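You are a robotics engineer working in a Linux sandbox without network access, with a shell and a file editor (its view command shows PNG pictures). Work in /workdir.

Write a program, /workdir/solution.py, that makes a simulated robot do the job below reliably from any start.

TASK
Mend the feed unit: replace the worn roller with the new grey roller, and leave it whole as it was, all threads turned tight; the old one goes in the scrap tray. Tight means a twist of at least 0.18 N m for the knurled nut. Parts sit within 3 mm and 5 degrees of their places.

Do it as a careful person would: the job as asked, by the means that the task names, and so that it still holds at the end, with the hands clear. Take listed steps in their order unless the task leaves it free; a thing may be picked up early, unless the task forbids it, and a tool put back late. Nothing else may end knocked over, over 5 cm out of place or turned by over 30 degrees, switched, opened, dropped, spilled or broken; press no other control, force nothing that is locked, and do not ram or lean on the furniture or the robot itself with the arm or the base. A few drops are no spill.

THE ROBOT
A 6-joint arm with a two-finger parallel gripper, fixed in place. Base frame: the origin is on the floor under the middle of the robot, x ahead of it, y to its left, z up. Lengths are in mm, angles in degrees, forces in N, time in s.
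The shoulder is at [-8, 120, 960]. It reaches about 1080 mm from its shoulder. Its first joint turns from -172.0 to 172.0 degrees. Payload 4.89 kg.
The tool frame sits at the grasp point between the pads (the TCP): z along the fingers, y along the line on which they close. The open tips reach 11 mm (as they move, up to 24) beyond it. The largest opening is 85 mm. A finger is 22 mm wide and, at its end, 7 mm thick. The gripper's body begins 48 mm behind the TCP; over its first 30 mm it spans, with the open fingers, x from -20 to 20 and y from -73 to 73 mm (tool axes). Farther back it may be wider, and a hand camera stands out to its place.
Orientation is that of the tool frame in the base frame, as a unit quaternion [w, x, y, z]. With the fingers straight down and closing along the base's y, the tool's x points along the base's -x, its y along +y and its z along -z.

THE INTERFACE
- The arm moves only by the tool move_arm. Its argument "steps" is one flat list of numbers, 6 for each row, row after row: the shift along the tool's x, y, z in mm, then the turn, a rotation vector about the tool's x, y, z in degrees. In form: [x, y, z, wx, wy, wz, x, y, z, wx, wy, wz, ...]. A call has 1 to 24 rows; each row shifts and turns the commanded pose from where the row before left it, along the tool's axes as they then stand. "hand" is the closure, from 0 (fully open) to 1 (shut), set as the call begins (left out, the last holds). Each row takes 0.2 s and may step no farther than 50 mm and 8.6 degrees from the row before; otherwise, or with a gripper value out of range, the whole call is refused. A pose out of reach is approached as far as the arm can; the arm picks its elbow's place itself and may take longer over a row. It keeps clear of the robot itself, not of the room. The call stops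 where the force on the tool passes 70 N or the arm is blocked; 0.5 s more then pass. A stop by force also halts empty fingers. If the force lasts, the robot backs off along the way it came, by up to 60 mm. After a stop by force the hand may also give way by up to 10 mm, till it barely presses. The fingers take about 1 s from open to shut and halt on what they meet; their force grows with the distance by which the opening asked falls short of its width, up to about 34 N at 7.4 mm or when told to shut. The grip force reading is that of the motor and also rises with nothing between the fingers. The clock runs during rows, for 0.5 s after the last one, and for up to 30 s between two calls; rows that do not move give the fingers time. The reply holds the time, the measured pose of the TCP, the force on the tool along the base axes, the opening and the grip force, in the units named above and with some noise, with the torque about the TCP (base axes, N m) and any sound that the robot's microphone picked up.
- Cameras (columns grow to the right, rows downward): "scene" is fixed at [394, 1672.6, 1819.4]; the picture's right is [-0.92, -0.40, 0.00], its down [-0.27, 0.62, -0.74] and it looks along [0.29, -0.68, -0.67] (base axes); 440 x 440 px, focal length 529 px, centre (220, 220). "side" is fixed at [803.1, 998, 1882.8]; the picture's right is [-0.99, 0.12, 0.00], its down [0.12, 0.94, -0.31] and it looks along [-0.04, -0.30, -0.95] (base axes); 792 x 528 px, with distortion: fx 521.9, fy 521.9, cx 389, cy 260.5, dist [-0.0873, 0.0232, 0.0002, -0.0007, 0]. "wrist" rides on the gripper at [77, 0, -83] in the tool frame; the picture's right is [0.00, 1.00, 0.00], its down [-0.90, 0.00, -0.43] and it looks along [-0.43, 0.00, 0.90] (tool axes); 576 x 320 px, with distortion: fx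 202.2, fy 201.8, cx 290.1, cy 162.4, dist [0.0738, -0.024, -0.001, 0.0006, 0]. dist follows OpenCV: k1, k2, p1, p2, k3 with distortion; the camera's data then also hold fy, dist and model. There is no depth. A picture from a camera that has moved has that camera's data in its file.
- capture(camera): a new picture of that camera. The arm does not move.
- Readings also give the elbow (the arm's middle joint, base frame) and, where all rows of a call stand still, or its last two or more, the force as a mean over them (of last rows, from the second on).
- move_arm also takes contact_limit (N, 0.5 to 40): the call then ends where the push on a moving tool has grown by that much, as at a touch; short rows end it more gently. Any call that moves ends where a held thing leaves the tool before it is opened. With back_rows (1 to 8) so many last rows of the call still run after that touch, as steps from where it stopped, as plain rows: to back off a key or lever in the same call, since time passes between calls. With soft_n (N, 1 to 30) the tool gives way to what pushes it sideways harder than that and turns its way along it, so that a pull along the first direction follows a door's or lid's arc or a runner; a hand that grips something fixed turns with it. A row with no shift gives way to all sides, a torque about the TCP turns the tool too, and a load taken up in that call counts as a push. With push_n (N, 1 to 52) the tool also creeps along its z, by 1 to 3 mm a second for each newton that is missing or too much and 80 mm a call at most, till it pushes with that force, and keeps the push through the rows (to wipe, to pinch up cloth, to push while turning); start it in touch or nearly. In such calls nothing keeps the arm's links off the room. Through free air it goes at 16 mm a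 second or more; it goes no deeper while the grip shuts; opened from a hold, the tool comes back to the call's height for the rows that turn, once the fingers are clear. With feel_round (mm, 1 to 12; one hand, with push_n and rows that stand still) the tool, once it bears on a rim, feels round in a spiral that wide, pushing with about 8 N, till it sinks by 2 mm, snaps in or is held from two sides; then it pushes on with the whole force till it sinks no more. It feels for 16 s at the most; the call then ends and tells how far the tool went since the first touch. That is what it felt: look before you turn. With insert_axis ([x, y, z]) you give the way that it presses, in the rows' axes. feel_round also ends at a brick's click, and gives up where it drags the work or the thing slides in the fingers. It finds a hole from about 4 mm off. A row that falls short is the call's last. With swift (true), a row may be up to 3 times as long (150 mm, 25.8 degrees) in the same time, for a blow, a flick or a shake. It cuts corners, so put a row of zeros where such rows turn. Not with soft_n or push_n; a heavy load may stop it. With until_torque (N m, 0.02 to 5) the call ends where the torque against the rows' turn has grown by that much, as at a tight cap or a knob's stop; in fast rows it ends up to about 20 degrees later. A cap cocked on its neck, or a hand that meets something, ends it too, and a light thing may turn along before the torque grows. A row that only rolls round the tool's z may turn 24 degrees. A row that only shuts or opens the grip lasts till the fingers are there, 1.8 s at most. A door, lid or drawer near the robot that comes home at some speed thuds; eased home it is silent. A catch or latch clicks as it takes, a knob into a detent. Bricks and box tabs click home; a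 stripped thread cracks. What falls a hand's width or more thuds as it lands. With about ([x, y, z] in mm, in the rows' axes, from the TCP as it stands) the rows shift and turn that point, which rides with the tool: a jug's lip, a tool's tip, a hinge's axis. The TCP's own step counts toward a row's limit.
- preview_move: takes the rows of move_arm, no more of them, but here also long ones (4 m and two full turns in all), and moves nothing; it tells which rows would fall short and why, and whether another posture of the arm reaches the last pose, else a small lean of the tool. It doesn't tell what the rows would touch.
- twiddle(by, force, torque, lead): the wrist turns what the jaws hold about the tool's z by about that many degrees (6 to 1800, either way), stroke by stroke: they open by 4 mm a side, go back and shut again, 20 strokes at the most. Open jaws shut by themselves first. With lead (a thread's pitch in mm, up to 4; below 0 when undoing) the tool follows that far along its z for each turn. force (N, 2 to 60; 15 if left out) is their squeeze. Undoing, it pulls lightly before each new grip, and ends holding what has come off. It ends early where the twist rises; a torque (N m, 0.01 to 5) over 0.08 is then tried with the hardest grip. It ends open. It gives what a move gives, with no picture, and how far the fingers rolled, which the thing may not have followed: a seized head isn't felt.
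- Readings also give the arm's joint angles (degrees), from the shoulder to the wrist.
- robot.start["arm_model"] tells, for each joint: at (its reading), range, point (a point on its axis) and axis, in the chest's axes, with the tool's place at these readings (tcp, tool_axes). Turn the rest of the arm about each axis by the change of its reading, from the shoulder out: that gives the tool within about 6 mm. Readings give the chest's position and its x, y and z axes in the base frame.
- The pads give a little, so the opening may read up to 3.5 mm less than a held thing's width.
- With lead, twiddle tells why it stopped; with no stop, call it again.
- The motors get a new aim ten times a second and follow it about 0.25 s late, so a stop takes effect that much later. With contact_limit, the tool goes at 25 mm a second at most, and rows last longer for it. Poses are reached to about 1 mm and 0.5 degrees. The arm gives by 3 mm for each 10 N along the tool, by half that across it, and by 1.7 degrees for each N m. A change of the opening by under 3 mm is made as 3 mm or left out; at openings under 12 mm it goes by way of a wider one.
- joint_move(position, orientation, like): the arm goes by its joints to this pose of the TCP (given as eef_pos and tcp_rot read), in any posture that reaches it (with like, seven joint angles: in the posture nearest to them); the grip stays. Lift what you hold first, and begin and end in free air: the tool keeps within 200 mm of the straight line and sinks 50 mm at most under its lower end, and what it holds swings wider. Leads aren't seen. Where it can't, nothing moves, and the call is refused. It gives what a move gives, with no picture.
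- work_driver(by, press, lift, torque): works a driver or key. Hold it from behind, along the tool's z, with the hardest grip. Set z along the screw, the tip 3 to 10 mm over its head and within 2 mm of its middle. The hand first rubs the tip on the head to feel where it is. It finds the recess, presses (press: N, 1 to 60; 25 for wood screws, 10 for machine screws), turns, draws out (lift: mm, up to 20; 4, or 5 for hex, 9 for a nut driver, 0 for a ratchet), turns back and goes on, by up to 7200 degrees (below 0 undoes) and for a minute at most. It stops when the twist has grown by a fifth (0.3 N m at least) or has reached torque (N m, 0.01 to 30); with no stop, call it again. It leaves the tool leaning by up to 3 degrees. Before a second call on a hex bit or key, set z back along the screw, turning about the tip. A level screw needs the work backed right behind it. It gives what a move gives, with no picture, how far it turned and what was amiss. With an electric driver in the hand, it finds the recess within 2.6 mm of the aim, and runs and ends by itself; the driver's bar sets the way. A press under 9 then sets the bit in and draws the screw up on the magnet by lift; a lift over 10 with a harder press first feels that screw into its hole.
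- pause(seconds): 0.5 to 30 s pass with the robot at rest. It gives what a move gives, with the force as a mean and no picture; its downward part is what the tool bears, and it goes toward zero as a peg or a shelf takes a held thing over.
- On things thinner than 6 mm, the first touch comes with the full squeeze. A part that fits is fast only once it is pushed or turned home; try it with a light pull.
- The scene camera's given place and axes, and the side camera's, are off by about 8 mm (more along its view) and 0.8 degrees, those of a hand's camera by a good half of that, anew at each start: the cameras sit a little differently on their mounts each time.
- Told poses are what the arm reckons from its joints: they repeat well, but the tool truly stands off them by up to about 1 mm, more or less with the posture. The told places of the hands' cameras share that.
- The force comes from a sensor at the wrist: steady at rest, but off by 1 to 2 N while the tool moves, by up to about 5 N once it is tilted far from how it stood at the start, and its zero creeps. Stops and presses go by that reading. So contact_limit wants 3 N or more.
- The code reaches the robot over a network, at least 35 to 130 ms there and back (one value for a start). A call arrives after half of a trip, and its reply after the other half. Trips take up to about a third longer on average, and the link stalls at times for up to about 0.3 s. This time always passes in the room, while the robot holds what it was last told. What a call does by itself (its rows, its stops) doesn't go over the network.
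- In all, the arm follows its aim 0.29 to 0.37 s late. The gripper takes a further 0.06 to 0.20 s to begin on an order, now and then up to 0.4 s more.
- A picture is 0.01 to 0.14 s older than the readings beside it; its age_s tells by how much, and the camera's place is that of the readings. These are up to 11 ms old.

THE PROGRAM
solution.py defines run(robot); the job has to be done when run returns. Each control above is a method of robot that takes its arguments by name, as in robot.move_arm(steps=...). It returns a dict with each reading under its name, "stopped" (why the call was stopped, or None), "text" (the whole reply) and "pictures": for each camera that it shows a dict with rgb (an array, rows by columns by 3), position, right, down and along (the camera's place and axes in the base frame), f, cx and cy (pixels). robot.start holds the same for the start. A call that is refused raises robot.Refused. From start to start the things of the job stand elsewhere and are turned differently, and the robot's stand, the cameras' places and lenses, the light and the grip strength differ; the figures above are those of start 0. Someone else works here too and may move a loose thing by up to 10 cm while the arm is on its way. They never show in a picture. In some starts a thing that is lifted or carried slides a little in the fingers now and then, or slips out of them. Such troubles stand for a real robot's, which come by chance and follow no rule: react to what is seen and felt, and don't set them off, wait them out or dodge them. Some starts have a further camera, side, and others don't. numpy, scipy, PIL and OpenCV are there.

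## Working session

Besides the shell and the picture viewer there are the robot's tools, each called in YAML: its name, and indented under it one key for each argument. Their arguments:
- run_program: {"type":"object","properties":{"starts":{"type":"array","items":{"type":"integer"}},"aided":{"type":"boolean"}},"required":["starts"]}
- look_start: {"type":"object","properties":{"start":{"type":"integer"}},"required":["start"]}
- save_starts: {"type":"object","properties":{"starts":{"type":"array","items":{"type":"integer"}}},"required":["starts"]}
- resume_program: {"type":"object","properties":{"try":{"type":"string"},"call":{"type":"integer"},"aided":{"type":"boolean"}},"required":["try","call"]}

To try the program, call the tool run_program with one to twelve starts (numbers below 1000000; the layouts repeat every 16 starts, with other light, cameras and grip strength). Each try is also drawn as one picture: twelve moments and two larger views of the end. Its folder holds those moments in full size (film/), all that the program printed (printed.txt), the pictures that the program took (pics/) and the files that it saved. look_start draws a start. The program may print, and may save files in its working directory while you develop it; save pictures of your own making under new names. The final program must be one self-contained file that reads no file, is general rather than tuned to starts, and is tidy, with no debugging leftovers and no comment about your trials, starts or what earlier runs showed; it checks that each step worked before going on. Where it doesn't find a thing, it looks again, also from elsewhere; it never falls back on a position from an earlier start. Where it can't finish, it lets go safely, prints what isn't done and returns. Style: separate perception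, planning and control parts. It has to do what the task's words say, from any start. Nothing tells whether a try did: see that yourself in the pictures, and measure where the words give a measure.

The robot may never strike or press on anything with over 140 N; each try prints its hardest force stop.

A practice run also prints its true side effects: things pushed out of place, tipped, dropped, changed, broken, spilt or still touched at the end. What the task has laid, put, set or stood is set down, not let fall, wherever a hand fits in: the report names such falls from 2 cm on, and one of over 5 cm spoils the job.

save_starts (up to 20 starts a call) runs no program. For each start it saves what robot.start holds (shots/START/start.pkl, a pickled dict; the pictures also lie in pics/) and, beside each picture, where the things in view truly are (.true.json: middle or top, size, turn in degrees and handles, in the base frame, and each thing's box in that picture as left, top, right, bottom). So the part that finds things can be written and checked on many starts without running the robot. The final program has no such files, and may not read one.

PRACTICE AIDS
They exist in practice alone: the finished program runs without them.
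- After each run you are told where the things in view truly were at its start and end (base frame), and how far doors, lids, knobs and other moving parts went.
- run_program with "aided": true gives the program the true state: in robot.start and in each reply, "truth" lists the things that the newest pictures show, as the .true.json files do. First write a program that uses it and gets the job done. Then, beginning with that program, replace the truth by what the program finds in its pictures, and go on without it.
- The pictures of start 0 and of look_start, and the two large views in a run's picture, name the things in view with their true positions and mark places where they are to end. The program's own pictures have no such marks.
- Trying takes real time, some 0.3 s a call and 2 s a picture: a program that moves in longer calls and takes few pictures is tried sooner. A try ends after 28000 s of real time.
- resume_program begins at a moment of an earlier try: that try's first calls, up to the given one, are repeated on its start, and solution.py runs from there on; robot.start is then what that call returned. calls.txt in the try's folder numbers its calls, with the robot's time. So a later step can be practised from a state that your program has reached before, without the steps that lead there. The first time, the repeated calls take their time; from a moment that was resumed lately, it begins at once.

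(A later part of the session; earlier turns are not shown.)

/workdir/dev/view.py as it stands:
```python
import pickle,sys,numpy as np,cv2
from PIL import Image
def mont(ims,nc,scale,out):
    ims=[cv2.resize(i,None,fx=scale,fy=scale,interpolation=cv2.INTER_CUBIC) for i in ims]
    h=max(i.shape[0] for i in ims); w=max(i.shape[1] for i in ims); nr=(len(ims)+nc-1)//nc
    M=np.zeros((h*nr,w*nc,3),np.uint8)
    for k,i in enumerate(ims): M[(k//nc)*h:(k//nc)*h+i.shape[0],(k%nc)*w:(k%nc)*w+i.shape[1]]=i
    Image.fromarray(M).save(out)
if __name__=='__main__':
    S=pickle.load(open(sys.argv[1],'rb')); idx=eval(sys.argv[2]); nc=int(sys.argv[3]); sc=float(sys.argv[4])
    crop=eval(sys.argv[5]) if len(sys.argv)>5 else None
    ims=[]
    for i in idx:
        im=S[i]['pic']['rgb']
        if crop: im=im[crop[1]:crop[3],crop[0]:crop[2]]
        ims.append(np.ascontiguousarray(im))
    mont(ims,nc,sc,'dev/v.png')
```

```bash
cd /workdir && cat src/a_model.py src/b_view.py
```

```text
"""Replaces the worn roller of the feed unit with the new grey one.

The file has five parts: the geometry of the things, perception, planning, control and the job.
Lengths are in mm, angles in degrees, forces in N and torques in N m. A pose is a 4 x 4 matrix.
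"""
import copy
from dataclasses import dataclass, field

import cv2
import numpy as np
from scipy import ndimage
from scipy.spatial import cKDTree
from scipy.spatial.transform import Rotation

# ======================================================================================
# Geometry
# ======================================================================================

UP = np.array([0.0, 0.0, 1.0])


def rotation(vector):
    return Rotation.from_rotvec(vector, degrees=True).as_matrix()


def rotation_vector(matrix):
    return Rotation.from_matrix(matrix).as_rotvec(degrees=True)


def frame(position=(0, 0, 0), axes=None):
    pose = np.eye(4)
    pose[:3, 3] = position
    if axes is not None:
        pose[:3, :3] = axes
    return pose


def upright(position, yaw=0.0):
    return frame(position, rotation(UP * yaw))


def transform(pose, points):
    return np.asarray(points, float) @ pose[:3, :3].T + pose[:3, 3]


def inverse(pose):
    return frame(-pose[:3, :3].T @ pose[:3, 3], pose[:3, :3].T)


def shifted(pose, shift):
    return frame(pose[:3, 3] + shift, pose[:3, :3])


def unit_vector(vector):
    return vector / np.maximum(np.linalg.norm(vector, axis=-1, keepdims=True), 1e-9)


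def heading(angle):
    return np.array([np.cos(np.radians(angle)), np.sin(np.radians(angle)), 0.0])


def bearing(vector):
    return float(np.degrees(np.arctan2(vector[1], vector[0])))


def wrap(angle, period=360.0):
    return (angle + period / 2) % period - period / 2


def yaw_of(pose):
    return bearing(pose[:3, 0])


def tilt_of(pose):
    """The angle between a pose's z axis and the vertical, either way up."""
    return float(np.degrees(np.arccos(min(1.0, abs(pose[2, 2])))))


def gap(a, b):
    """The level distance between two poses."""
    return float(np.linalg.norm(a[:2, 3] - b[:2, 3]))


def ring(radius, z, x=0.0, count=36):
    angles = np.linspace(0, 2 * np.pi, count, endpoint=False)
    return np.stack([x + radius * np.cos(angles), radius * np.sin(angles), np.full(count, z)], 1)


def rounded_rectangle(length, width, corner, z):
    angles = np.linspace(0, np.pi / 2, 5)
    points = []
    for quarter, (sx, sy) in enumerate([(1, 1), (-1, 1), (-1, -1), (1, -1)]):
        for angle in angles + quarter * np.pi / 2:
            points.append([sx * (length / 2 - corner) + corner * np.cos(angle),
                           sy * (width / 2 - corner) + corner * np.sin(angle), z])
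    return np.array(points)


@dataclass
class Solid:
    """A convex body: points that span it, and the rims and holes on its flat faces.

    A rim or hole is (closed line of points, +1 on the top face or -1 on the bottom face).
    """
    hull: np.ndarray
    rims: list = field(default_factory=list)
    holes: list = field(default_factory=list)
    weight: float = 1.0

    def moved(self, x=0.0, z=0.0):
        shift = np.array([x, 0.0, z])
        return Solid(self.hull + shift, [(line + shift, side) for line, side in self.rims],
                     [(line + shift, side) for line, side in self.holes], self.weight)


def turned(profile, bore=0.0, weight=1.0):
    """A body of revolution from (radius, z) pairs, the same at both ends."""
    hull = np.vstack([ring(r, side * z) for r, z in profile for side in (1, -1)])
    radius, top = max(profile, key=lambda pair: pair[1])
    return Solid(hull, [(ring(radius, side * top), side) for side in (1, -1)],
                 [(ring(bore, side * top), side) for side in (1, -1) if bore], weight)


def slab(length, width, height, corner, holes=(), weight=1.0):
    faces = [(rounded_rectangle(length, width, corner, side * height / 2), side) for side in (1, -1)]
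    bores = [(ring(r, side * height / 2, x), side) for x, r in holes for side in (1, -1)]
    return Solid(np.vstack([line for line, _ in faces]), faces, bores, weight)


@dataclass(frozen=True, eq=False)
class Kind:
    """A kind of loose part. Its frame is at its middle, with z along its bore."""
    name: str
    solid: Solid
    length: float
    width: float
    height: float
    colour: str
    seat: float       # height of its middle over the bench, in the assembled unit

    @property
    def round(self):
        return self.length == self.width


STUD_SPACING = 52.0
STUD_TOP = 102.0
SHAFT_TOP = 96.0
BASE_TOP = 22.0
THREAD_PITCH = 1.0
THREAD_LENGTH = 6.0

ROLLER_SOLID = turned([(14.5, 20.0), (17.6, 16.6), (18.1, 4.0)], bore=4.3)
NUT = Kind("knurled nut", turned([(12.0, 7.0), (13.0, 6.0)], bore=3.2), 26, 26, 14, "steel", 101.0)
PLATE = Kind("bridge plate", slab(130, 24, 9, 6, [(-STUD_SPACING, 3.8), (0, 4.2), (STUD_SPACING, 3.8)]),
             130, 24, 9, "dark", 89.5)
BUSH = Kind("brass bush", turned([(11.0, 6.0)], bore=4.3), 22, 22, 12, "brass", 78.0)
WORN_ROLLER = Kind("worn roller", ROLLER_SOLID, 36, 36, 40, "brown", 52.0)
GREY_ROLLER = Kind("grey roller", ROLLER_SOLID, 36, 36, 40, "dark", 52.0)
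TRAY = Kind("scrap tray", slab(130, 100, 28, 4), 130, 100, 28, "red", 0.0)
TRAY_FLOOR = 4.0
TRAY_WALLS = [np.array([(x, y, z) for x in xs for y in ys for z in (-14, 14)]) * [side, side, 1]
              for xs, ys in (((62, 65), (-50, 50)), ((-65, 65), (47, 50))) for side in (1, -1)]

# The unit's frame lies on the bench under the shaft, with x toward a stud.
BARE_UNIT = [slab(143, 83, BASE_TOP, 1).moved(z=BASE_TOP / 2),
             turned([(22.0, 5.0)], weight=0.3).moved(z=27.0),
             turned([(4.0, 31.0)], weight=0.5).moved(z=SHAFT_TOP - 33.0)]
for stud in (-STUD_SPACING, STUD_SPACING):
    BARE_UNIT += [Solid(np.vstack([ring(10.6, BASE_TOP, stud), ring(8.5, BASE_TOP + 6, stud)]), weight=0.5),
                  turned([(8.0, 29.0)]).moved(stud, 56.0), turned([(3.0, 8.5)]).moved(stud, STUD_TOP - 8.5)]


def seat_offset(kind, stud=0):
    return frame((stud * STUD_SPACING, 0, kind.seat))


def unit_solids(fitted):
    """The solids of the unit with these (kind, stud) parts on it; stud is -1 or 1, or 0 for the shaft."""
    return BARE_UNIT + [kind.solid.moved(stud * STUD_SPACING, kind.seat) for kind, stud in fitted]


def lowest_point(kind, pose):
    return transform(pose, kind.solid.hull)[:, 2].min()


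# ======================================================================================
# Perception
# ======================================================================================

def finger_reach(opening):
    """How far the fingertips stand beyond the TCP."""
    return float(np.interp(opening, [12, 25, 35, 42, 59, 85], [23.9, 23.6, 22.9, 22.1, 18.8, 10.7]))


class View:
    """A picture of the hand camera. `mount` is the shared correction of the camera's told pose."""

    def __init__(self, picture, tool, opening, mount):
        axes = np.stack([picture["right"], picture["down"], picture["along"]], 1)
        self.told = frame(picture["position"], Rotation.from_matrix(axes).as_matrix())
        self.tool, self.opening, self.mount = tool, opening, mount
        self.focal = np.array([picture["f"], picture.get("fy", picture["f"])])
        self.centre = np.array([picture["cx"], picture["cy"]])
        self.dist = np.asarray(picture.get("dist", np.zeros(5)), float)
        self.image = cv2.GaussianBlur(np.asarray(picture["rgb"], np.float32), (0, 0), 0.6)
        self.free = np.zeros(self.image.shape[:2], np.uint8)
        self.hide_fingers()

    def copy(self):
        twin = copy.copy(self)
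        twin.free = self.free.copy()
        return twin

    def pose(self, mount=None):
        mount = self.mount if mount is None else mount
        return self.told @ frame(mount[:3], rotation(mount[3:]))

    def project(self, points, mount=None):
        local = transform(inverse(self.pose(mount)), points)
        depth = np.maximum(local[..., 2], 1e-3)
        x, y = local[..., 0] / depth, local[..., 1] / depth
        k1, k2, p1, p2, k3 = self.dist
        r2 = np.minimum(x * x + y * y, 3.5)
        gain = 1 + r2 * (k1 + r2 * (k2 + r2 * k3))
        xy = np.clip(x * y, -3.5, 3.5)
        u = x * gain + 2 * p1 * xy + p2 * (r2 + 2 * np.minimum(x * x, 3.5))
        v = y * gain + 2 * p2 * xy + p1 * (r2 + 2 * np.minimum(y * y, 3.5))
        return np.clip(np.stack([u, v], -1) * self.focal + self.centre, -1e4, 1e4)

    def rays(self, pixels):
        """The directions, in the base frame, along which these pixels look."""
        matrix = np.array([[self.focal[0], 0, self.centre[0]], [0, self.focal[1], self.centre[1]], [0, 0, 1]])
        flat = cv2.undistortPoints(np.asarray(pixels, float).reshape(-1, 1, 2), matrix, self.dist)[:, 0]
        return (np.column_stack([flat, np.ones(len(flat))]) @ self.pose()[:3, :3].T).reshape(*pixels.shape[:-1], 3)

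    def sample(self, pixels, image=None):
        """The picture's values at an array (rows, columns, 2) of pixel positions."""
        pixels = np.asarray(pixels, np.float32)
        return cv2.remap(self.image if image is None else image, pixels[..., 0], pixels[..., 1],
                         cv2.INTER_LINEAR, borderMode=cv2.BORDER_CONSTANT)

    def shows(self, pixels):
        height, width = self.free.shape
        u, v = np.rint(pixels[..., 0]).astype(int), np.rint(pixels[..., 1]).astype(int)
        return self.free[np.clip(v, 0, height - 1), np.clip(u, 0, width - 1)] > 0

    def hull_of(self, points):
        return cv2.convexHull(np.rint(self.project(points)).astype(np.int32))

    def hide(self, points):
        """Leaves out what the hull of these points covers."""
        hull = self.hull_of(points)
        cv2.fillConvexPoly(self.free, hull, 0)
        cv2.polylines(self.free, [hull], True, 0, 5)

    def hide_fingers(self):
        """Marks the whole picture as usable but for the fingers."""
        self.free[2:-2, 2:-2] = 1
        half, tip = self.opening / 2, finger_reach(self.opening)
        pad = [(x, y, z) for x in (-11.5, 11.5) for y in (half, half + 8) for z in (tip, tip - 38)]
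        back = [(x, y, z) for x in (-14, 14) for y, z in
                ((half + 6, tip - 8), (half + 15, tip - 20), (half + 3, tip - 50), (half + 24, tip - 50))]
        link = [(x, y, z) for x in (-20, 20) for y, z in
                ((half + 4, tip - 44), (half + 26, tip - 42), (74, -48), (74, -80), (8, -75))]
        for piece in (pad, back, link):
            for side in (1, -1):
                self.hide(transform(self.tool, np.array(piece) * [1, side, 1]))
        self.hide(transform(self.tool, [(x, y, z) for x in (-22, 22) for y in (-40, 40) for z in (-50, -80)]))


@dataclass
class Edges:
    """Points on a model's edges as one view shows them, with the outward normals in the picture."""
    points: np.ndarray
    normals: np.ndarray
    weights: np.ndarray
    is_hole: np.ndarray


def spread_along(line, pixels, spacing):
    """Points on a closed line that lie evenly spaced in the picture, and the line's direction at them."""
    line, pixels = np.vstack([line, line[:1]]), np.vstack([pixels, pixels[:1]])
    steps = np.diff(pixels, axis=0)
    run = np.concatenate([[0], np.cumsum(np.linalg.norm(steps, axis=1) + 1e-9)])
    count = int(np.clip(run[-1] / spacing, 8, 160))
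    at = (np.arange(count) + 0.5) * run[-1] / count
    piece = np.searchsorted(run, at) - 1
    share = ((at - run[piece]) / (run[piece + 1] - run[piece]))[:, None]
    return line[piece] + share * (line[piece + 1] - line[piece]), unit_vector(line[piece + 1] - line[piece])


def visible_edges(view, solids, pose, spacing=2.5):
    """The outlines, rims and holes of the solids that the view can see at this pose."""
    eye = transform(inverse(pose), view.pose()[:3, 3])
    outlines, found = [], []
    for index, solid in enumerate(solids):
        pixels = view.project(transform(pose, solid.hull))
        order = cv2.convexHull(pixels.astype(np.float32), returnPoints=False)[:, 0]
        outlines.append(pixels[order])
        if solid.weight == 0:
            continue
        lines = [(solid.hull[order], solid.weight, "outline")]
        for group, weight, sort in ((solid.rims, 0.5, "rim"), (solid.holes, 2.0, "hole")):
            lines += [(line, solid.weight * weight, sort) for line, side in group if side * (eye[2] - line[0, 2]) > 5]
        for line, weight, sort in lines:
            pixels = view.project(transform(pose, line))
            points, tangents = spread_along(line, pixels, spacing / 2 if sort == "hole" else spacing)
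            at = view.project(transform(pose, points))
            along = unit_vector(view.project(transform(pose, points + 0.1 * tangents)) - at)
            normals = along[:, ::-1] * [1, -1]
            normals *= np.sign(np.sum(normals * (at - pixels.mean(0))))
            keep = view.shows(at)
            if sort == "rim":
                keep &= depth_inside(outlines[index], at) > 2.5
            found.append((index, points[keep], at[keep], normals[keep], weight, sort == "hole"))
    heights = [transform(pose, solid.hull)[:, 2].max() for solid in solids]
    edges = []
    for index, points, at, normals, weight, is_hole in found:
        keep = np.ones(len(points), bool)
        level = transform(pose, points)[:, 2]
        for other, outline in enumerate(outlines):
            if other != index and len(points):
                keep &= (level > heights[other] - 0.6) | (depth_inside(outline, at) < -1.0)
        count = int(keep.sum())
        edges.append((points[keep], normals[keep], np.full(count, weight), np.full(count, is_hole)))
    return Edges(*(np.concatenate(column) for column in zip(*edges)))


def depth_inside(polygon, pixels):
    """How deep the pixels lie inside a convex polygon; below zero outside."""
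    normals = unit_vector(np.roll(polygon, -1, 0) - polygon)[:, ::-1] * [1, -1]
    offsets = np.sum(normals * polygon, 1)
    sign = np.sign(np.sum(offsets - normals @ polygon.mean(0)))
    return np.min(sign * (offsets - pixels @ normals.T), axis=1)


def nearest_edge(view, pixels, edges, reach):
    """Searches along each normal for the picture's edge: its offset in pixels and its clarity, 0 to 1."""
    offsets = np.arange(-reach - 1, reach + 1.01, 0.5)
    line = pixels[:, None] + offsets[None, :, None] * edges.normals[:, None]
    aside = 0.7 * (edges.normals[:, ::-1] * [1, -1])[:, None]
    left, right = view.sample(line + aside), view.sample(line - aside)
    profile = (left + right) / 2
    gain = 300 / (profile[:, 1:-1] + 200)
    slope = gain * (profile[:, 2:] - profile[:, :-2])
    across, along = np.mean(slope ** 2, -1), np.mean((gain * (left - right)[:, 1:-1] / 1.4) ** 2, -1)
    strength = np.sqrt(across)
    strength[edges.is_hole] *= slope[edges.is_hole].mean(-1) > 0
    aligned = (across / (across + along + 1e-6)) ** 3
    peaks = (strength[:, 1:-1] >= strength[:, :-2]) & (strength[:, 1:-1] > strength[:, 2:])
    rating = peaks * (aligned * np.sqrt(strength))[:, 1:-1] * np.exp(-0.5 * (offsets[2:-2] / reach) ** 2)
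    rows, best = np.arange(len(pixels)), np.argmax(rating, 1) + 1
    before, peak, after = (strength[rows, best + step] for step in (-1, 0, 1))
    fine = 0.25 * (before - after) / np.minimum(before - 2 * peak + after, -1e-6)
    clarity = (rating[rows, best - 1] > 0) * aligned[rows, best] * peak ** 2 / (peak ** 2 + 5.0 ** 2)
    return offsets[best + 1] + np.clip(fine, -0.25, 0.25), clarity


def nudged(pose, change, axes):
    """The pose shifted by change[:3] and turned about its own middle by change[3:], along these axes."""
    return frame(pose[:3, 3] + axes @ change[:3], rotation(axes @ change[3:]) @ pose[:3, :3])


FLAT = (20, 20, 0, 0, 0, 20)       # how far a pose may give: x, y, z and the three turns
ROUND = (20, 20, 0, 0, 0, 0)
SINKING = (20, 20, 20, 0, 0, 20)
ANYHOW = (20, 20, 10, 30, 30, 30)
MOUNT_PLAY = (5, 5, 5, 0.5, 0.5, 0.5)


def fit_edges(views, solids, pose, play=FLAT, reaches=(6, 4, 2.5, 1.5, 1.5), calibrate=False, axes=np.eye(3)):
    """Moves the pose, and with `calibrate` the camera's mount, until the edges lie on the pictures' edges."""
    mount = views[0].mount
    play = np.concatenate([play, MOUNT_PLAY if calibrate else np.zeros(6)])
    free = np.flatnonzero(play)
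    total = np.concatenate([np.zeros(6), mount])
    for reach in reaches:
        rows, errors, weights = [], [], []
        for view in views:
            edges = visible_edges(view, solids, pose)
            if len(edges.points) < 5:
                continue
            at = view.project(transform(pose, edges.points))
            offset, clarity = nearest_edge(view, at, edges, reach)
            columns = []
            for index in free:
                change = np.eye(12)[index] * 0.01
                moved = view.project(transform(nudged(pose, change[:6], axes), edges.points), mount + change[6:])
                columns.append(np.sum((moved - at) * edges.normals, 1) / 0.01)
            rows.append(np.stack(columns, 1))
            errors.append(offset)
            weights.append(clarity * edges.weights)
        if not rows:
            break
        rows, errors, weights = np.vstack(rows), np.concatenate(errors), np.concatenate(weights)
        step, prior = np.zeros(len(free)), 1 / play[free] ** 2
        for _ in range(6):
            robust = weights / (1 + ((errors - rows @ step) / (0.3 * reach)) ** 2)
            step = np.linalg.solve(rows.T @ (rows * robust[:, None]) + np.diag(prior),
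                                   rows.T @ (robust * errors) - prior * total[free])
        change = np.zeros(12)
        change[free] = step
        total += change
        pose = nudged(pose, change[:6], axes)
        mount += change[6:]
    return pose


def edge_support(views, solids, pose):
    """The share of the visible edges that the pictures confirm, and the number of edge points."""
    confirmed = seen = count = 0.0
    for view in views:
        edges = visible_edges(view, solids, pose)
        if len(edges.points) >= 5:
            offset, clarity = nearest_edge(view, view.project(transform(pose, edges.points)), edges, 2.0)
            confirmed += np.sum(edges.weights * clarity * np.exp(-0.5 * (offset / 0.8) ** 2))
            seen += edges.weights.sum()
            count += len(edges.points)
    return confirmed / max(seen, 1e-9), count
```

```bash
cd /workdir && cat src/c_search.py src/d_room.py dev/tail.py dev/r.py dev/t.py
```

```text
class Grid:
    """A square of level cells around a point."""

    def __init__(self, centre, half, cell):
        self.cell = cell
        steps = np.arange(-half, half + cell / 2, cell)
        self.xy = np.stack(np.meshgrid(centre[0] + steps, centre[1] + steps), -1)

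    def look(self, view, z):
        """The view laid flat at height z, and where it shows anything."""
        pixels = view.project(np.dstack([self.xy, np.full(self.xy.shape[:2], z)]))
        return view.sample(pixels), view.shows(pixels)

    def index(self, points):
        index = np.rint((np.asarray(points)[..., :2] - self.xy[0, 0]) / self.cell).astype(np.int32)
        return np.clip(index, 0, len(self.xy) - 1)

    def value(self, values, points):
        index = self.index(points)
        return values[index[..., 1], index[..., 0]]


@dataclass
class Region:
    """Where to search: within a radius of a point and no farther than `slack` from bare bench."""
    centre: np.ndarray
    radius: float
    bench: "BenchMap"
    slack: float

    def holds(self, xy):
        return ((np.linalg.norm(xy - self.centre[:2], axis=-1) <= self.radius)
                & (self.bench.grid.value(self.bench.from_bare, xy) <= self.slack))


def usual_colour(samples):
    """The middle colour of the brighter half of the samples."""
    return np.median(samples[samples.sum(1) >= np.median(samples.sum(1))], 0)


def colour_measure(rgb, colour):
    """Rises with how much each pixel has of the colour."""
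    red, green, blue = rgb[..., 0], rgb[..., 1], rgb[..., 2]
    total = red + green + blue + 60
    if colour == "brown":
        return 3 * (red - blue) / total
    if colour == "brass":
        return 2 * (red + green - 2 * blue) / total
    if colour == "red":
        return 3 * (red - green) / total
    return -np.log(total)


def best_cells(score, spacing, count):
    peaks = np.argwhere((score == ndimage.maximum_filter(score, spacing | 1)) & (score > 0))
    return sorted(map(tuple, peaks), key=lambda peak: -score[peak])[:count]


def find_blobs(views, region, z, colour, size, count):
    """The (x, y, 0) at which a disc of this colour and size, at height z, stands out from plain surroundings."""
    grid = Grid(region.centre, region.radius + size, float(np.clip(size / 8, 1.5, 4)))
    total, seen = np.zeros((2, *grid.xy.shape[:2]), np.float32)
    for view in views:
        rgb, shown = grid.look(view, z)
        if shown.any():
            measure = colour_measure(rgb, colour)
            total += shown * (measure - np.median(measure[shown]))
            seen += shown
    flat, known = total / np.maximum(seen, 1), (seen > 0).astype(np.float32)
    steps = np.arange(-int(1.5 * size / grid.cell), int(1.5 * size / grid.cell) + 1) * grid.cell / size
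    radius = np.hypot(*np.meshgrid(steps, steps))
    disc, band = (mask / np.float32(mask.sum()) for mask in (radius <= 0.45, (radius > 0.8) & (radius <= 1.3)))
    covered = [cv2.filter2D(known, -1, kernel) for kernel in (disc, band)]
    inner = cv2.filter2D(flat, -1, disc) / np.maximum(covered[0], 0.3)
    outer, square = (cv2.filter2D(flat ** power, -1, band) / np.maximum(covered[1], 0.3) for power in (1, 2))
    score = (inner - outer - 0.05) / (np.sqrt(np.maximum(square - outer ** 2, 0)) + 0.12)
    score *= (np.minimum(*covered) > 0.4) & region.holds(grid.xy)
    return [(*grid.xy[cell], 0.0) for cell in best_cells(score, int(size / grid.cell), count)]


def find_outlines(views, region, z, solids, count):
    """The (x, y, yaw) at which the rims of the solids' top faces, with their frame at height z, match best."""
    grid = Grid(region.centre, region.radius + 90, 3.0)
    levels = {}
    for solid in solids:
        for line, side in solid.rims + solid.holes:
            if side > 0 and solid.weight > 0.9:
                points, tangents = spread_along(line, line[:, :2], 4.0)
                marks = np.column_stack([points[:, 0] + 1j * points[:, 1], tangents[:, 1] - 1j * tangents[:, 0]])
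                levels[line[0, 2]] = np.vstack([levels.get(line[0, 2], marks[:0]), marks])
    yaws = np.arange(0, 180, 4.0)
    margin = 30
    size = len(grid.xy) - 2 * margin
    scores = np.zeros((len(yaws), size, size), np.float32)
    for level, marks in levels.items():
        total, seen = np.zeros(grid.xy.shape[:2], complex), np.zeros(grid.xy.shape[:2])
        for view in views:
            rgb, shown = grid.look(view, z + level)
            slope = cv2.Sobel(rgb, cv2.CV_32F, 1, 0) + 1j * cv2.Sobel(rgb, cv2.CV_32F, 0, 1)
            shown = ndimage.binary_erosion(shown)
            total += shown * np.sum(slope ** 2, -1) / (np.sum(np.abs(slope) ** 2, -1) + 3 * 50.0 ** 2)
            seen += shown
        doubled = (total / np.maximum(seen, 1)).astype(np.complex64)
        for score, yaw in zip(scores, yaws):
            for place, normal in marks * np.exp(1j * np.radians(yaw)):
                row, column = (margin + int(round(value / grid.cell)) for value in (place.imag, place.real))
                score += (doubled[row:row + size, column:column + size] * np.complex64(np.conj(normal ** 2))).real
    xy = grid.xy[margin:-margin, margin:-margin]
    cells = best_cells(scores.max(0) * region.holds(xy), 7, count)
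    return [(*xy[cell], yaws[np.argmax(scores[:, cell[0], cell[1]])]) for cell in cells]


def looks_like(views, kind, pose):
    """Whether the part's colour shows at this pose, taking the bench in each view for white."""
    ratios = []
    for view in views:
        mask = np.zeros(view.free.shape, np.uint8)
        cv2.fillConvexPoly(mask, view.hull_of(transform(pose, kind.solid.hull)), 1)
        body = (cv2.erode(mask, np.ones((3, 3), np.uint8)) & view.free) > 0
        if body.sum() > 15:
            measure = colour_measure(view.image[body], kind.colour)
            truest = np.median(view.image[body][measure >= np.median(measure)], 0)
            ratios.append((truest + 8) / (usual_colour(view.image[view.free > 0][::7]) + 8))
    if not ratios:
        return False
    red, green, blue = np.median(ratios, 0)
    return {"dark": green < 0.85 and 0.65 < red / blue < 1.25,
            "steel": 0.75 < red / blue < 1.3,
            "brown": red > 1.4 * blue and 1.1 < red / green < 2.3,
            "brass": green > 1.3 * blue and red < 1.6 * green,
            "red": red > 1.6 * green and green < 1.3 * blue}[kind.colour]


def resting_poses(kind, x, y, yaw, floor):
    """The ways a part can rest on a level floor: standing, and on its side."""
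    poses = [upright((x, y, floor + kind.height / 2), yaw)]
    if kind is not TRAY:
        on_side = frame(axes=rotation([90, 0, 0]))
        turns = np.arange(0, 180, 30) if kind.round else [yaw]
        poses += [upright((x, y, floor + kind.width / 2), turn) @ on_side for turn in turns]
    return poses


def play_of(kind, pose):
    return ROUND if kind.round and tilt_of(pose) < 1 else FLAT


def seeing(views, point, count):
    """The nearest views that show this point."""
    shown = [view for view in views if view.shows(view.project(point))]
    return sorted(shown, key=lambda view: np.linalg.norm(view.pose()[:3, 3] - point))[:count]


def search_part(views, kind, region, floor, any_pose=False):
    """The (edge support, pose) of all that looks like the part on this floor, the best first."""
    if kind is NUT:
        blobs = find_blobs(views, region, floor + kind.height, kind.colour, 7, 8)
    elif kind.round:
        blobs = find_blobs(views, region, floor + 0.6 * kind.height, kind.colour, kind.width, 5)
    else:
        blobs = find_outlines(views, region, floor + kind.height / 2, [kind.solid], 8)
    found = []
    for x, y, yaw in blobs:
        near = seeing(views, np.array([x, y, floor + kind.height]), 4)
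        poses = resting_poses(kind, x, y, yaw, floor)
        if not near or not looks_like(near, kind, poses[0]):
            continue
        for pose in poses if any_pose else poses[:1]:
            pose = fit_edges(near, [kind.solid], pose, play_of(kind, pose))
            support, count = edge_support(near, [kind.solid], pose)
            if count > 25 and looks_like(near, kind, pose):
                found.append((support, pose))
    return sorted(found, key=lambda item: -item[0])


def search_unit(views, fitted, region, bench, play=FLAT):
    """The (edge support, pose) of the best match for the unit with these parts on it, or (0, None)."""
    solids = unit_solids(fitted)
    best = (0.0, None)
    for x, y, yaw in find_outlines(views, region, bench, solids, 5):
        near = seeing(views, np.array([x, y, bench + 60]), 3)
        if near:
            pose = fit_edges(near, solids, upright((x, y, bench), yaw), play, (8, 6, 4, 2.5, 1.5))
            support, count = edge_support(near, solids, pose)
            if count > 80 and support > best[0]:
                best = (support, pose)
    return best


def stereo_points(reference, others, lowest, highest):
    """Points on whatever has texture, found by sweeping a level plane through views from near one another."""
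    eye = reference.pose()[:3, 3]
    rows, columns = reference.free.shape
    coarse = np.stack(np.meshgrid(np.arange(0, columns + 8, 8), np.arange(0, rows + 8, 8)), -1)
    fine = np.stack(np.meshgrid(np.arange(columns), np.arange(rows)), -1).astype(np.float32)
    rays = reference.rays(coarse)
    rays /= np.maximum(-rays[..., 2:], 0.2)
    drops = 1 / np.linspace(1 / (eye[2] - lowest), 1 / (eye[2] - highest), 80)

    def enlarge(field):
        return cv2.remap(field.astype(np.float32), fine[..., 0] / 8, fine[..., 1] / 8, cv2.INTER_LINEAR)

    def mean(image):
        return cv2.blur(image, (7, 7))

    grey = reference.image.mean(2)
    level = mean(grey)
    spread = np.maximum(mean(grey * grey) - level ** 2, 0) + 1
    greys = [np.dstack([view.image.mean(2), view.free.astype(np.float32)]) for view in others]
    match = np.zeros((len(drops), rows, columns), np.float32)
    for index, drop in enumerate(drops):
        scores = []
        for view, image in zip(others, greys):
            seen, free = cv2.split(view.sample(enlarge(view.project(eye + rays * drop)), image))
            seen_level = mean(seen)
            seen_spread = np.maximum(mean(seen * seen) - seen_level ** 2, 0) + 1
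            score = (mean(seen * grey) - seen_level * level) / (0.5 * (spread + seen_spread))
            scores.append(np.where(mean(free) > 0.99, score, 0))
        match[index] = np.sort(scores, 0)[-3:].mean(0)
    best = match.argmax(0)
    rival = np.where(np.abs(np.arange(len(drops))[:, None, None] - best) > 3, match, 0).max(0)
    sure = (match.max(0) > 0.75) & (match.max(0) > rival + 0.15) & (best > 0) & (best < len(drops) - 1)
    sure &= cv2.erode(reference.free, np.ones((7, 7), np.uint8)) > 0
    sure &= np.hypot(cv2.Sobel(grey, cv2.CV_32F, 1, 0), cv2.Sobel(grey, cv2.CV_32F, 0, 1)) > 25
    return (eye + enlarge(rays) * drops[best][..., None])[sure]


def bench_height(points):
    """The lowest height at which many of the points lie."""
    counts, borders = np.histogram(points[:, 2], np.arange(points[:, 2].min(), points[:, 2].max() + 8, 4))
    counts = ndimage.gaussian_filter1d(counts.astype(float), 1.5)
    peaks = np.flatnonzero((counts == ndimage.maximum_filter1d(counts, 5)) & (counts > 0.3 * counts.max()))
    return float(borders[peaks[0]] + 2)


def obstacle_tops(points, bench, cell=6.0):
    """One point for the top of each cell in which something stands; stray points are left out."""
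    points = points[points[:, 2] > bench + 14]
    points = points[cKDTree(points).query_ball_point(points, 10.0, return_length=True) >= 10]
    points = points[np.argsort(-points[:, 2])]
    _, first = np.unique(np.floor(points[:, :2] / cell), axis=0, return_index=True)
    return points[first]


class BenchMap:
    """Where the bench is bare, as the distances of each spot from clutter, from bare bench and from the edge."""

    def __init__(self, views, centre):
        self.grid = Grid(centre, 480, 3.0)
        plain, dark, seen = np.zeros((3, *self.grid.xy.shape[:2]))
        near = np.linalg.norm(self.grid.xy - centre[:2], axis=-1) < 300
        for view in views:
            rgb, shown = self.grid.look(view, centre[2])
            if (shown & near).sum() < 2000:
                continue
            relative = np.log((rgb + 10) / (usual_colour(rgb[shown & near]) + 10))
            light = relative.mean(-1)
            even = ndimage.maximum_filter(light, 3) - ndimage.minimum_filter(light, 3) < 0.14
            plain += shown & even & (np.ptp(relative, axis=-1) < 0.16) & (light > -0.6)
            dark += shown & (light < -0.7)
            seen += shown
        labels, _ = ndimage.label(ndimage.binary_opening((plain > 0.6 * seen) & (seen >= 3), np.ones((3, 3))))
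        bare = (labels > 0) & (labels == np.argmax(np.bincount(labels[near & (labels > 0)], minlength=1)))
        beyond = ndimage.binary_opening(dark >= 0.8 * seen, np.ones((25, 25)))
        self.from_clutter, self.from_edge, self.from_bare = (
            self.grid.cell * ndimage.distance_transform_edt(np.pad(mask, 1, constant_values=border))[1:-1, 1:-1]
            for mask, border in ((bare, False), (~beyond, False), (~bare, True)))


# ---------------------------------------------------------------- development logging
import pickle, time, traceback, functools
np.set_printoptions(suppress=True, precision=1, linewidth=200)
_LOG = open('log.txt', 'w'); _SHOTS = []; _STATE = {'t': 0, 'n': 0, 'truth': {}, 'depth': 0, 'tags': []}
def _log(*a):
    print('%4d %6.1f' % (_STATE['n'], _STATE['t']), ' ' * _STATE['depth'], *a, file=_LOG, flush=True)
def _p(P):
    if P is None: return 'None'
    return '[%.1f %.1f %.1f y%.1f t%.1f]' % (*P[:3, 3], yaw_of(P), tilt_of(P))
class _Proxy:
    def __init__(s, r): s.r = r; s.start = r.start; s.Refused = r.Refused; s.last = r.start
    def move_arm(s, **k):
        r = s.last = s.r.move_arm(**k); _STATE['n'] += 1; _STATE['t'] = r['time']
        o = {a: (round(b, 2) if isinstance(b, float) else b) for a, b in k.items() if a != 'steps'}
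        heard = [l for l in r['text'].split('\n') if 'heard' in l]
        w, x, y, z = r['tcp_rot']; P = frame(r['eef_pos'], Rotation.from_quat([x, y, z, w]).as_matrix())
        _log('.', len(k['steps']) // 6, o or '', r['eef_pos'], 'y%.0f t%.1f' % (bearing(-P[:3, 0]), tilt_of(P)), 'F', r['force'], 'Mz', r['moment'][2], 'o', r['opening'], (r['stopped'] or '').replace('stopped in row','S').replace('the force on the tool changed by as much as was asked','contact')[:60], *heard)
        return r
    def capture(s, camera):
        r = s.r.capture(camera=camera); _STATE['n'] += 1
        t = r.get('truth'); t = t['things'] if isinstance(t, dict) else t
        _STATE['truth'] = t or []
        pic = {k: v for k, v in r['pictures'][camera].items() if k != 'rgb'}
        j = _STATE['job']; sc = j.scene
        _SHOTS.append(dict(n=_STATE['n'], tag='/'.join(_STATE['tags']), pic=pic, truth=t, mount=j.arm.mount.copy(), unit=sc.unit, held=j.held if j.load else None,
                           parts=[(p.fitted, p.lost, p.pose, p.undone) for p in sc.parts + [sc.tray]], load=sc.parts.index(j.load) if j.load else None,
                           reading={k: v for k, v in s.last.items() if k not in ('pictures', 'truth', 'arm_model')}))
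        return r
def _err(name, P):
    c = [x for x in _STATE['truth'] if x['name'] == name and 'centre' in x]
    if not c or P is None: return ''
    x = min(c, key=lambda x: np.linalg.norm(np.array(x['centre']) - P[:3, 3]))
    return 'err %s yaw %s tilt %s' % (P[:3, 3] - x['centre'], x.get('yaw'), x.get('tilt'))
def _trace(cls, name, after=None):
    f = getattr(cls, name)
    @functools.wraps(f)
    def g(s, *a, **k):
        d = ' '.join(x.kind.name + (str(x.stud) if x.stud else '') for x in a if isinstance(x, Part))
        if not after: _log('>', name, d)
        _STATE['depth'] += 1; _STATE['tags'].append(name); t0 = time.process_time()
        try: r = f(s, *a, **k)
        except Exception as e:
            _log('!', name, repr(e)); raise
        finally: _STATE['depth'] -= 1; _STATE['tags'].pop()
        if after: _log('=', name, d, after(s, r, *a), 'cpu %.1f' % (time.process_time() - t0))
        return r
    setattr(cls, name, g)
_es = edge_support
def edge_support(*a):
    r = _es(*a); _STATE.setdefault('sup', []).append('%.2f/%d' % r); return r
def _sup():
    L = _STATE.get('sup', []); _STATE['sup'] = []; return ' '.join(L[-8:])
for _c in (Worker, Job):
    for _n, _f in list(vars(_c).items()):
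        if callable(_f) and _n not in ('__init__', 'terrain', 'look', 'next_step', 'calibrate', 'check_load', 'work', 'take_up', 'stroke', 'close_on', 'sight', 'sight_unit'): _trace(_c, _n)
_trace(Worker, 'calibrate', lambda s, r, *a: '%s %s %s %s' % (_p(s.scene.unit), np.round(s.arm.mount, 2).tolist(), _err('feed unit', shifted(s.scene.unit, UP * 51)), _sup()))
_trace(Scene, 'track_unit', lambda s, r, *a: '%s %s %s %s' % (r, _p(s.unit), _err('feed unit', shifted(s.unit, UP * 51)), _sup()))
_trace(Scene, 'track', lambda s, r, v, p: '%s %s %s %s' % (r, _p(p.pose), _err(p.kind.name, p.pose), _sup()))
_trace(Scene, 'is_seated', lambda s, r, v, p, *a: '%s %s %s' % (r, _err(p.kind.name, s.seat(p)), _sup()))
_trace(Scene, 'candidates', lambda s, r, v, p, *a: '%s %s' % ([('%.2f' % a, _p(b), _err(p.kind.name, b)) for a, b in r[:3]], _sup()[:0]))
_th = track_held
def track_held(view, kind, held):
    r = _th(view, kind, held); _log('= held', kind.name, 'was', _p(held), 'now', _p(r[1]), _err(kind.name, view.tool @ r[1]), '%.2f' % r[0], _sup()[:0]); return r
_mh = measure_held
def measure_held(view, kind, held):
    r = _mh(view, kind, held); _log('= grip', kind.name, 'was', _p(held), 'now', _p(r), _err(kind.name, view.tool @ r), _sup()); return r
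_init = Worker.__init__
def _init2(s, robot): _init(s, robot); _STATE['job'] = s
Worker.__init__ = _init2
_run = run
def run(robot):
    t0 = time.time()
    try: _run(_Proxy(robot))
    except Exception: print(traceback.format_exc()[-900:])
    j = _STATE['job']; m = j.scene.map
    pickle.dump(dict(shots=_SHOTS, room=j.scene.room, start={k: v for k, v in robot.start.items() if k != 'pictures'},
                     map=m and dict(xy=m.grid.xy[[0, -1], [0, -1]], c=m.from_clutter.astype(np.float32), e=m.from_edge.astype(np.float32), b=m.from_bare.astype(np.float32))), open('dev.pkl', 'wb'))
    print('sim %.0f real %.0f cpu %.0f calls %d' % (_STATE['t'], time.time() - t0, time.process_time(), _STATE['n']))
exec(open('/workdir/dev/t.py').read())
from PIL import Image
def shots(run):
    run=glob.glob(f'/workdir/runs/*{run}')[-1] if not run.startswith('/') else run
    D=pickle.load(open(run+'/dev.pkl','rb')); V={}
    files=sorted(glob.glob(run+'/pics/*_wrist.png'),key=lambda f:int(f.split('/')[-1].split('_')[0]))[1:]
    for s,f in zip(D['shots'],files):
        pic=dict(s['pic']); pic['rgb']=np.array(Image.open(f).convert('RGB'))
        v=View(pic,tool_of(s['reading']),s['reading']['opening'],s['mount'].copy()); v.rgb=pic['rgb']; v.tag=s['tag']; v.truth=s['truth']; v.s=s; v.n=s['n']; V[s['n']]=v
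    return D,V
def scene_at(D,v):
    sc=Scene(); sc.unit=v.s['unit']; sc.room=D['room']
    for p,(f,l,P,u) in zip(sc.parts+[sc.tray],v.s['parts']): p.fitted,p.lost,p.pose,p.undone=f,l,P,u
    if D['map']:
        m=BenchMap.__new__(BenchMap); m.grid=Grid(D['map']['xy'][0]+480,480,3.0); m.from_clutter,m.from_edge,m.from_bare=D['map']['c'],D['map']['e'],D['map']['b']; sc.map=m
    return sc
import pickle,sys,glob,time,numpy as np,cv2
np.set_printoptions(suppress=True,precision=2,linewidth=170)
sys.path.insert(0,'/workdir/dev')
from view import mont
for f in sorted(glob.glob('/workdir/src/[a-z]_*.py')): exec(compile(open(f).read(),f,'exec'))
def tool_of(r):
    q=r['tcp_rot']; return frame(r['eef_pos'],Rotation.from_quat([q[1],q[2],q[3],q[0]]).as_matrix())
def load(run,mount=None):
    S=pickle.load(open(f'/workdir/runs/{run}/shots.pkl','rb')); mount=np.zeros(6) if mount is None else mount; V=[]
    for s in S:
        if s['pic']['rgb'].shape[0]!=320: V.append(None); continue
        if 'reading' in s: v=View(s['pic'],tool_of(s['reading']),s['reading']['opening'],mount)
        else:
            p=s['pic']; cam=frame(p['position'],np.stack([p['right'],p['down'],p['along']],1))
            v=View(p,cam@inverse(frame([78.1,0,-83.8],np.array([[0,1,0],[-.903,0,-.43],[-.43,0,.903]]).T)),36,mount)
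        v.tag=s['tag']; v.rgb=s['pic']['rgb']; t=s.get('truth'); v.truth=(t['things'] if isinstance(t,dict) else t); V.append(v)
    return V
def truth(V,name):
    for v in V:
        if v is not None and v.truth:
            for x in v.truth:
                if x['name']==name and 'centre' in x: return x
def overlay(v,items,sc=4,half=110,c=None):
    if c is None: c=v.project(transform(items[0][1],np.vstack([s.hull for s in items[0][0]]).mean(0)))
    M=np.array([[sc,0,sc*(half-c[0])],[0,sc,sc*(half-c[1])]])
    im=cv2.warpAffine((v.rgb*(0.6+0.4*v.free[...,None])).astype(np.uint8),M,(int(2*half*sc),)*2,flags=cv2.INTER_CUBIC)
    for solids,pose in items:
        e=visible_edges(v,solids,pose); at=v.project(transform(pose,e.points))
        for p,h in zip(at,e.is_hole):
            q=(p-c+half)*sc; cv2.circle(im,(int(q[0]*16),int(q[1]*16)),14,(0,255,0) if h else (255,0,0),-1,cv2.LINE_AA,4)
    return im
import copy
def residuals(views,solids,pose,acc,names=None):
    for v in views:
        for i,s in enumerate(solids):
            for sort in ('outline','rim','hole'):
                def only(rims,holes):
                    L=[Solid(t.hull,[],[],0) for t in solids]; L[i]=Solid(s.hull,s.rims if rims else [],s.holes if holes else [],1); return visible_edges(v,L,pose)
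                e=only(sort=='rim',sort=='hole'); k={'outline':e.weights==1,'rim':e.weights==0.5,'hole':e.weights==2}[sort]
                if k.sum()<3: continue
                e=Edges(e.points[k],e.normals[k],e.weights[k],e.is_hole[k]); W=transform(pose,e.points)
                o,c=nearest_edge(v,v.project(W),e,2.0); d=transform(inverse(v.pose()),W)[:,2]/202
                acc.setdefault((names[i] if names else i,sort),[]).append(np.stack([o*d,c],1))
def show(acc):
    for k,L in acc.items():
        a=np.vstack(L); o=np.argsort(a[:,0]); cw=np.cumsum(a[o,1])/a[:,1].sum(); q=[a[o,0][np.searchsorted(cw,p)] for p in (.25,.5,.75)]
        print(k,len(a),'clar %.2f'%a[:,1].mean(),np.round(q,2))
```

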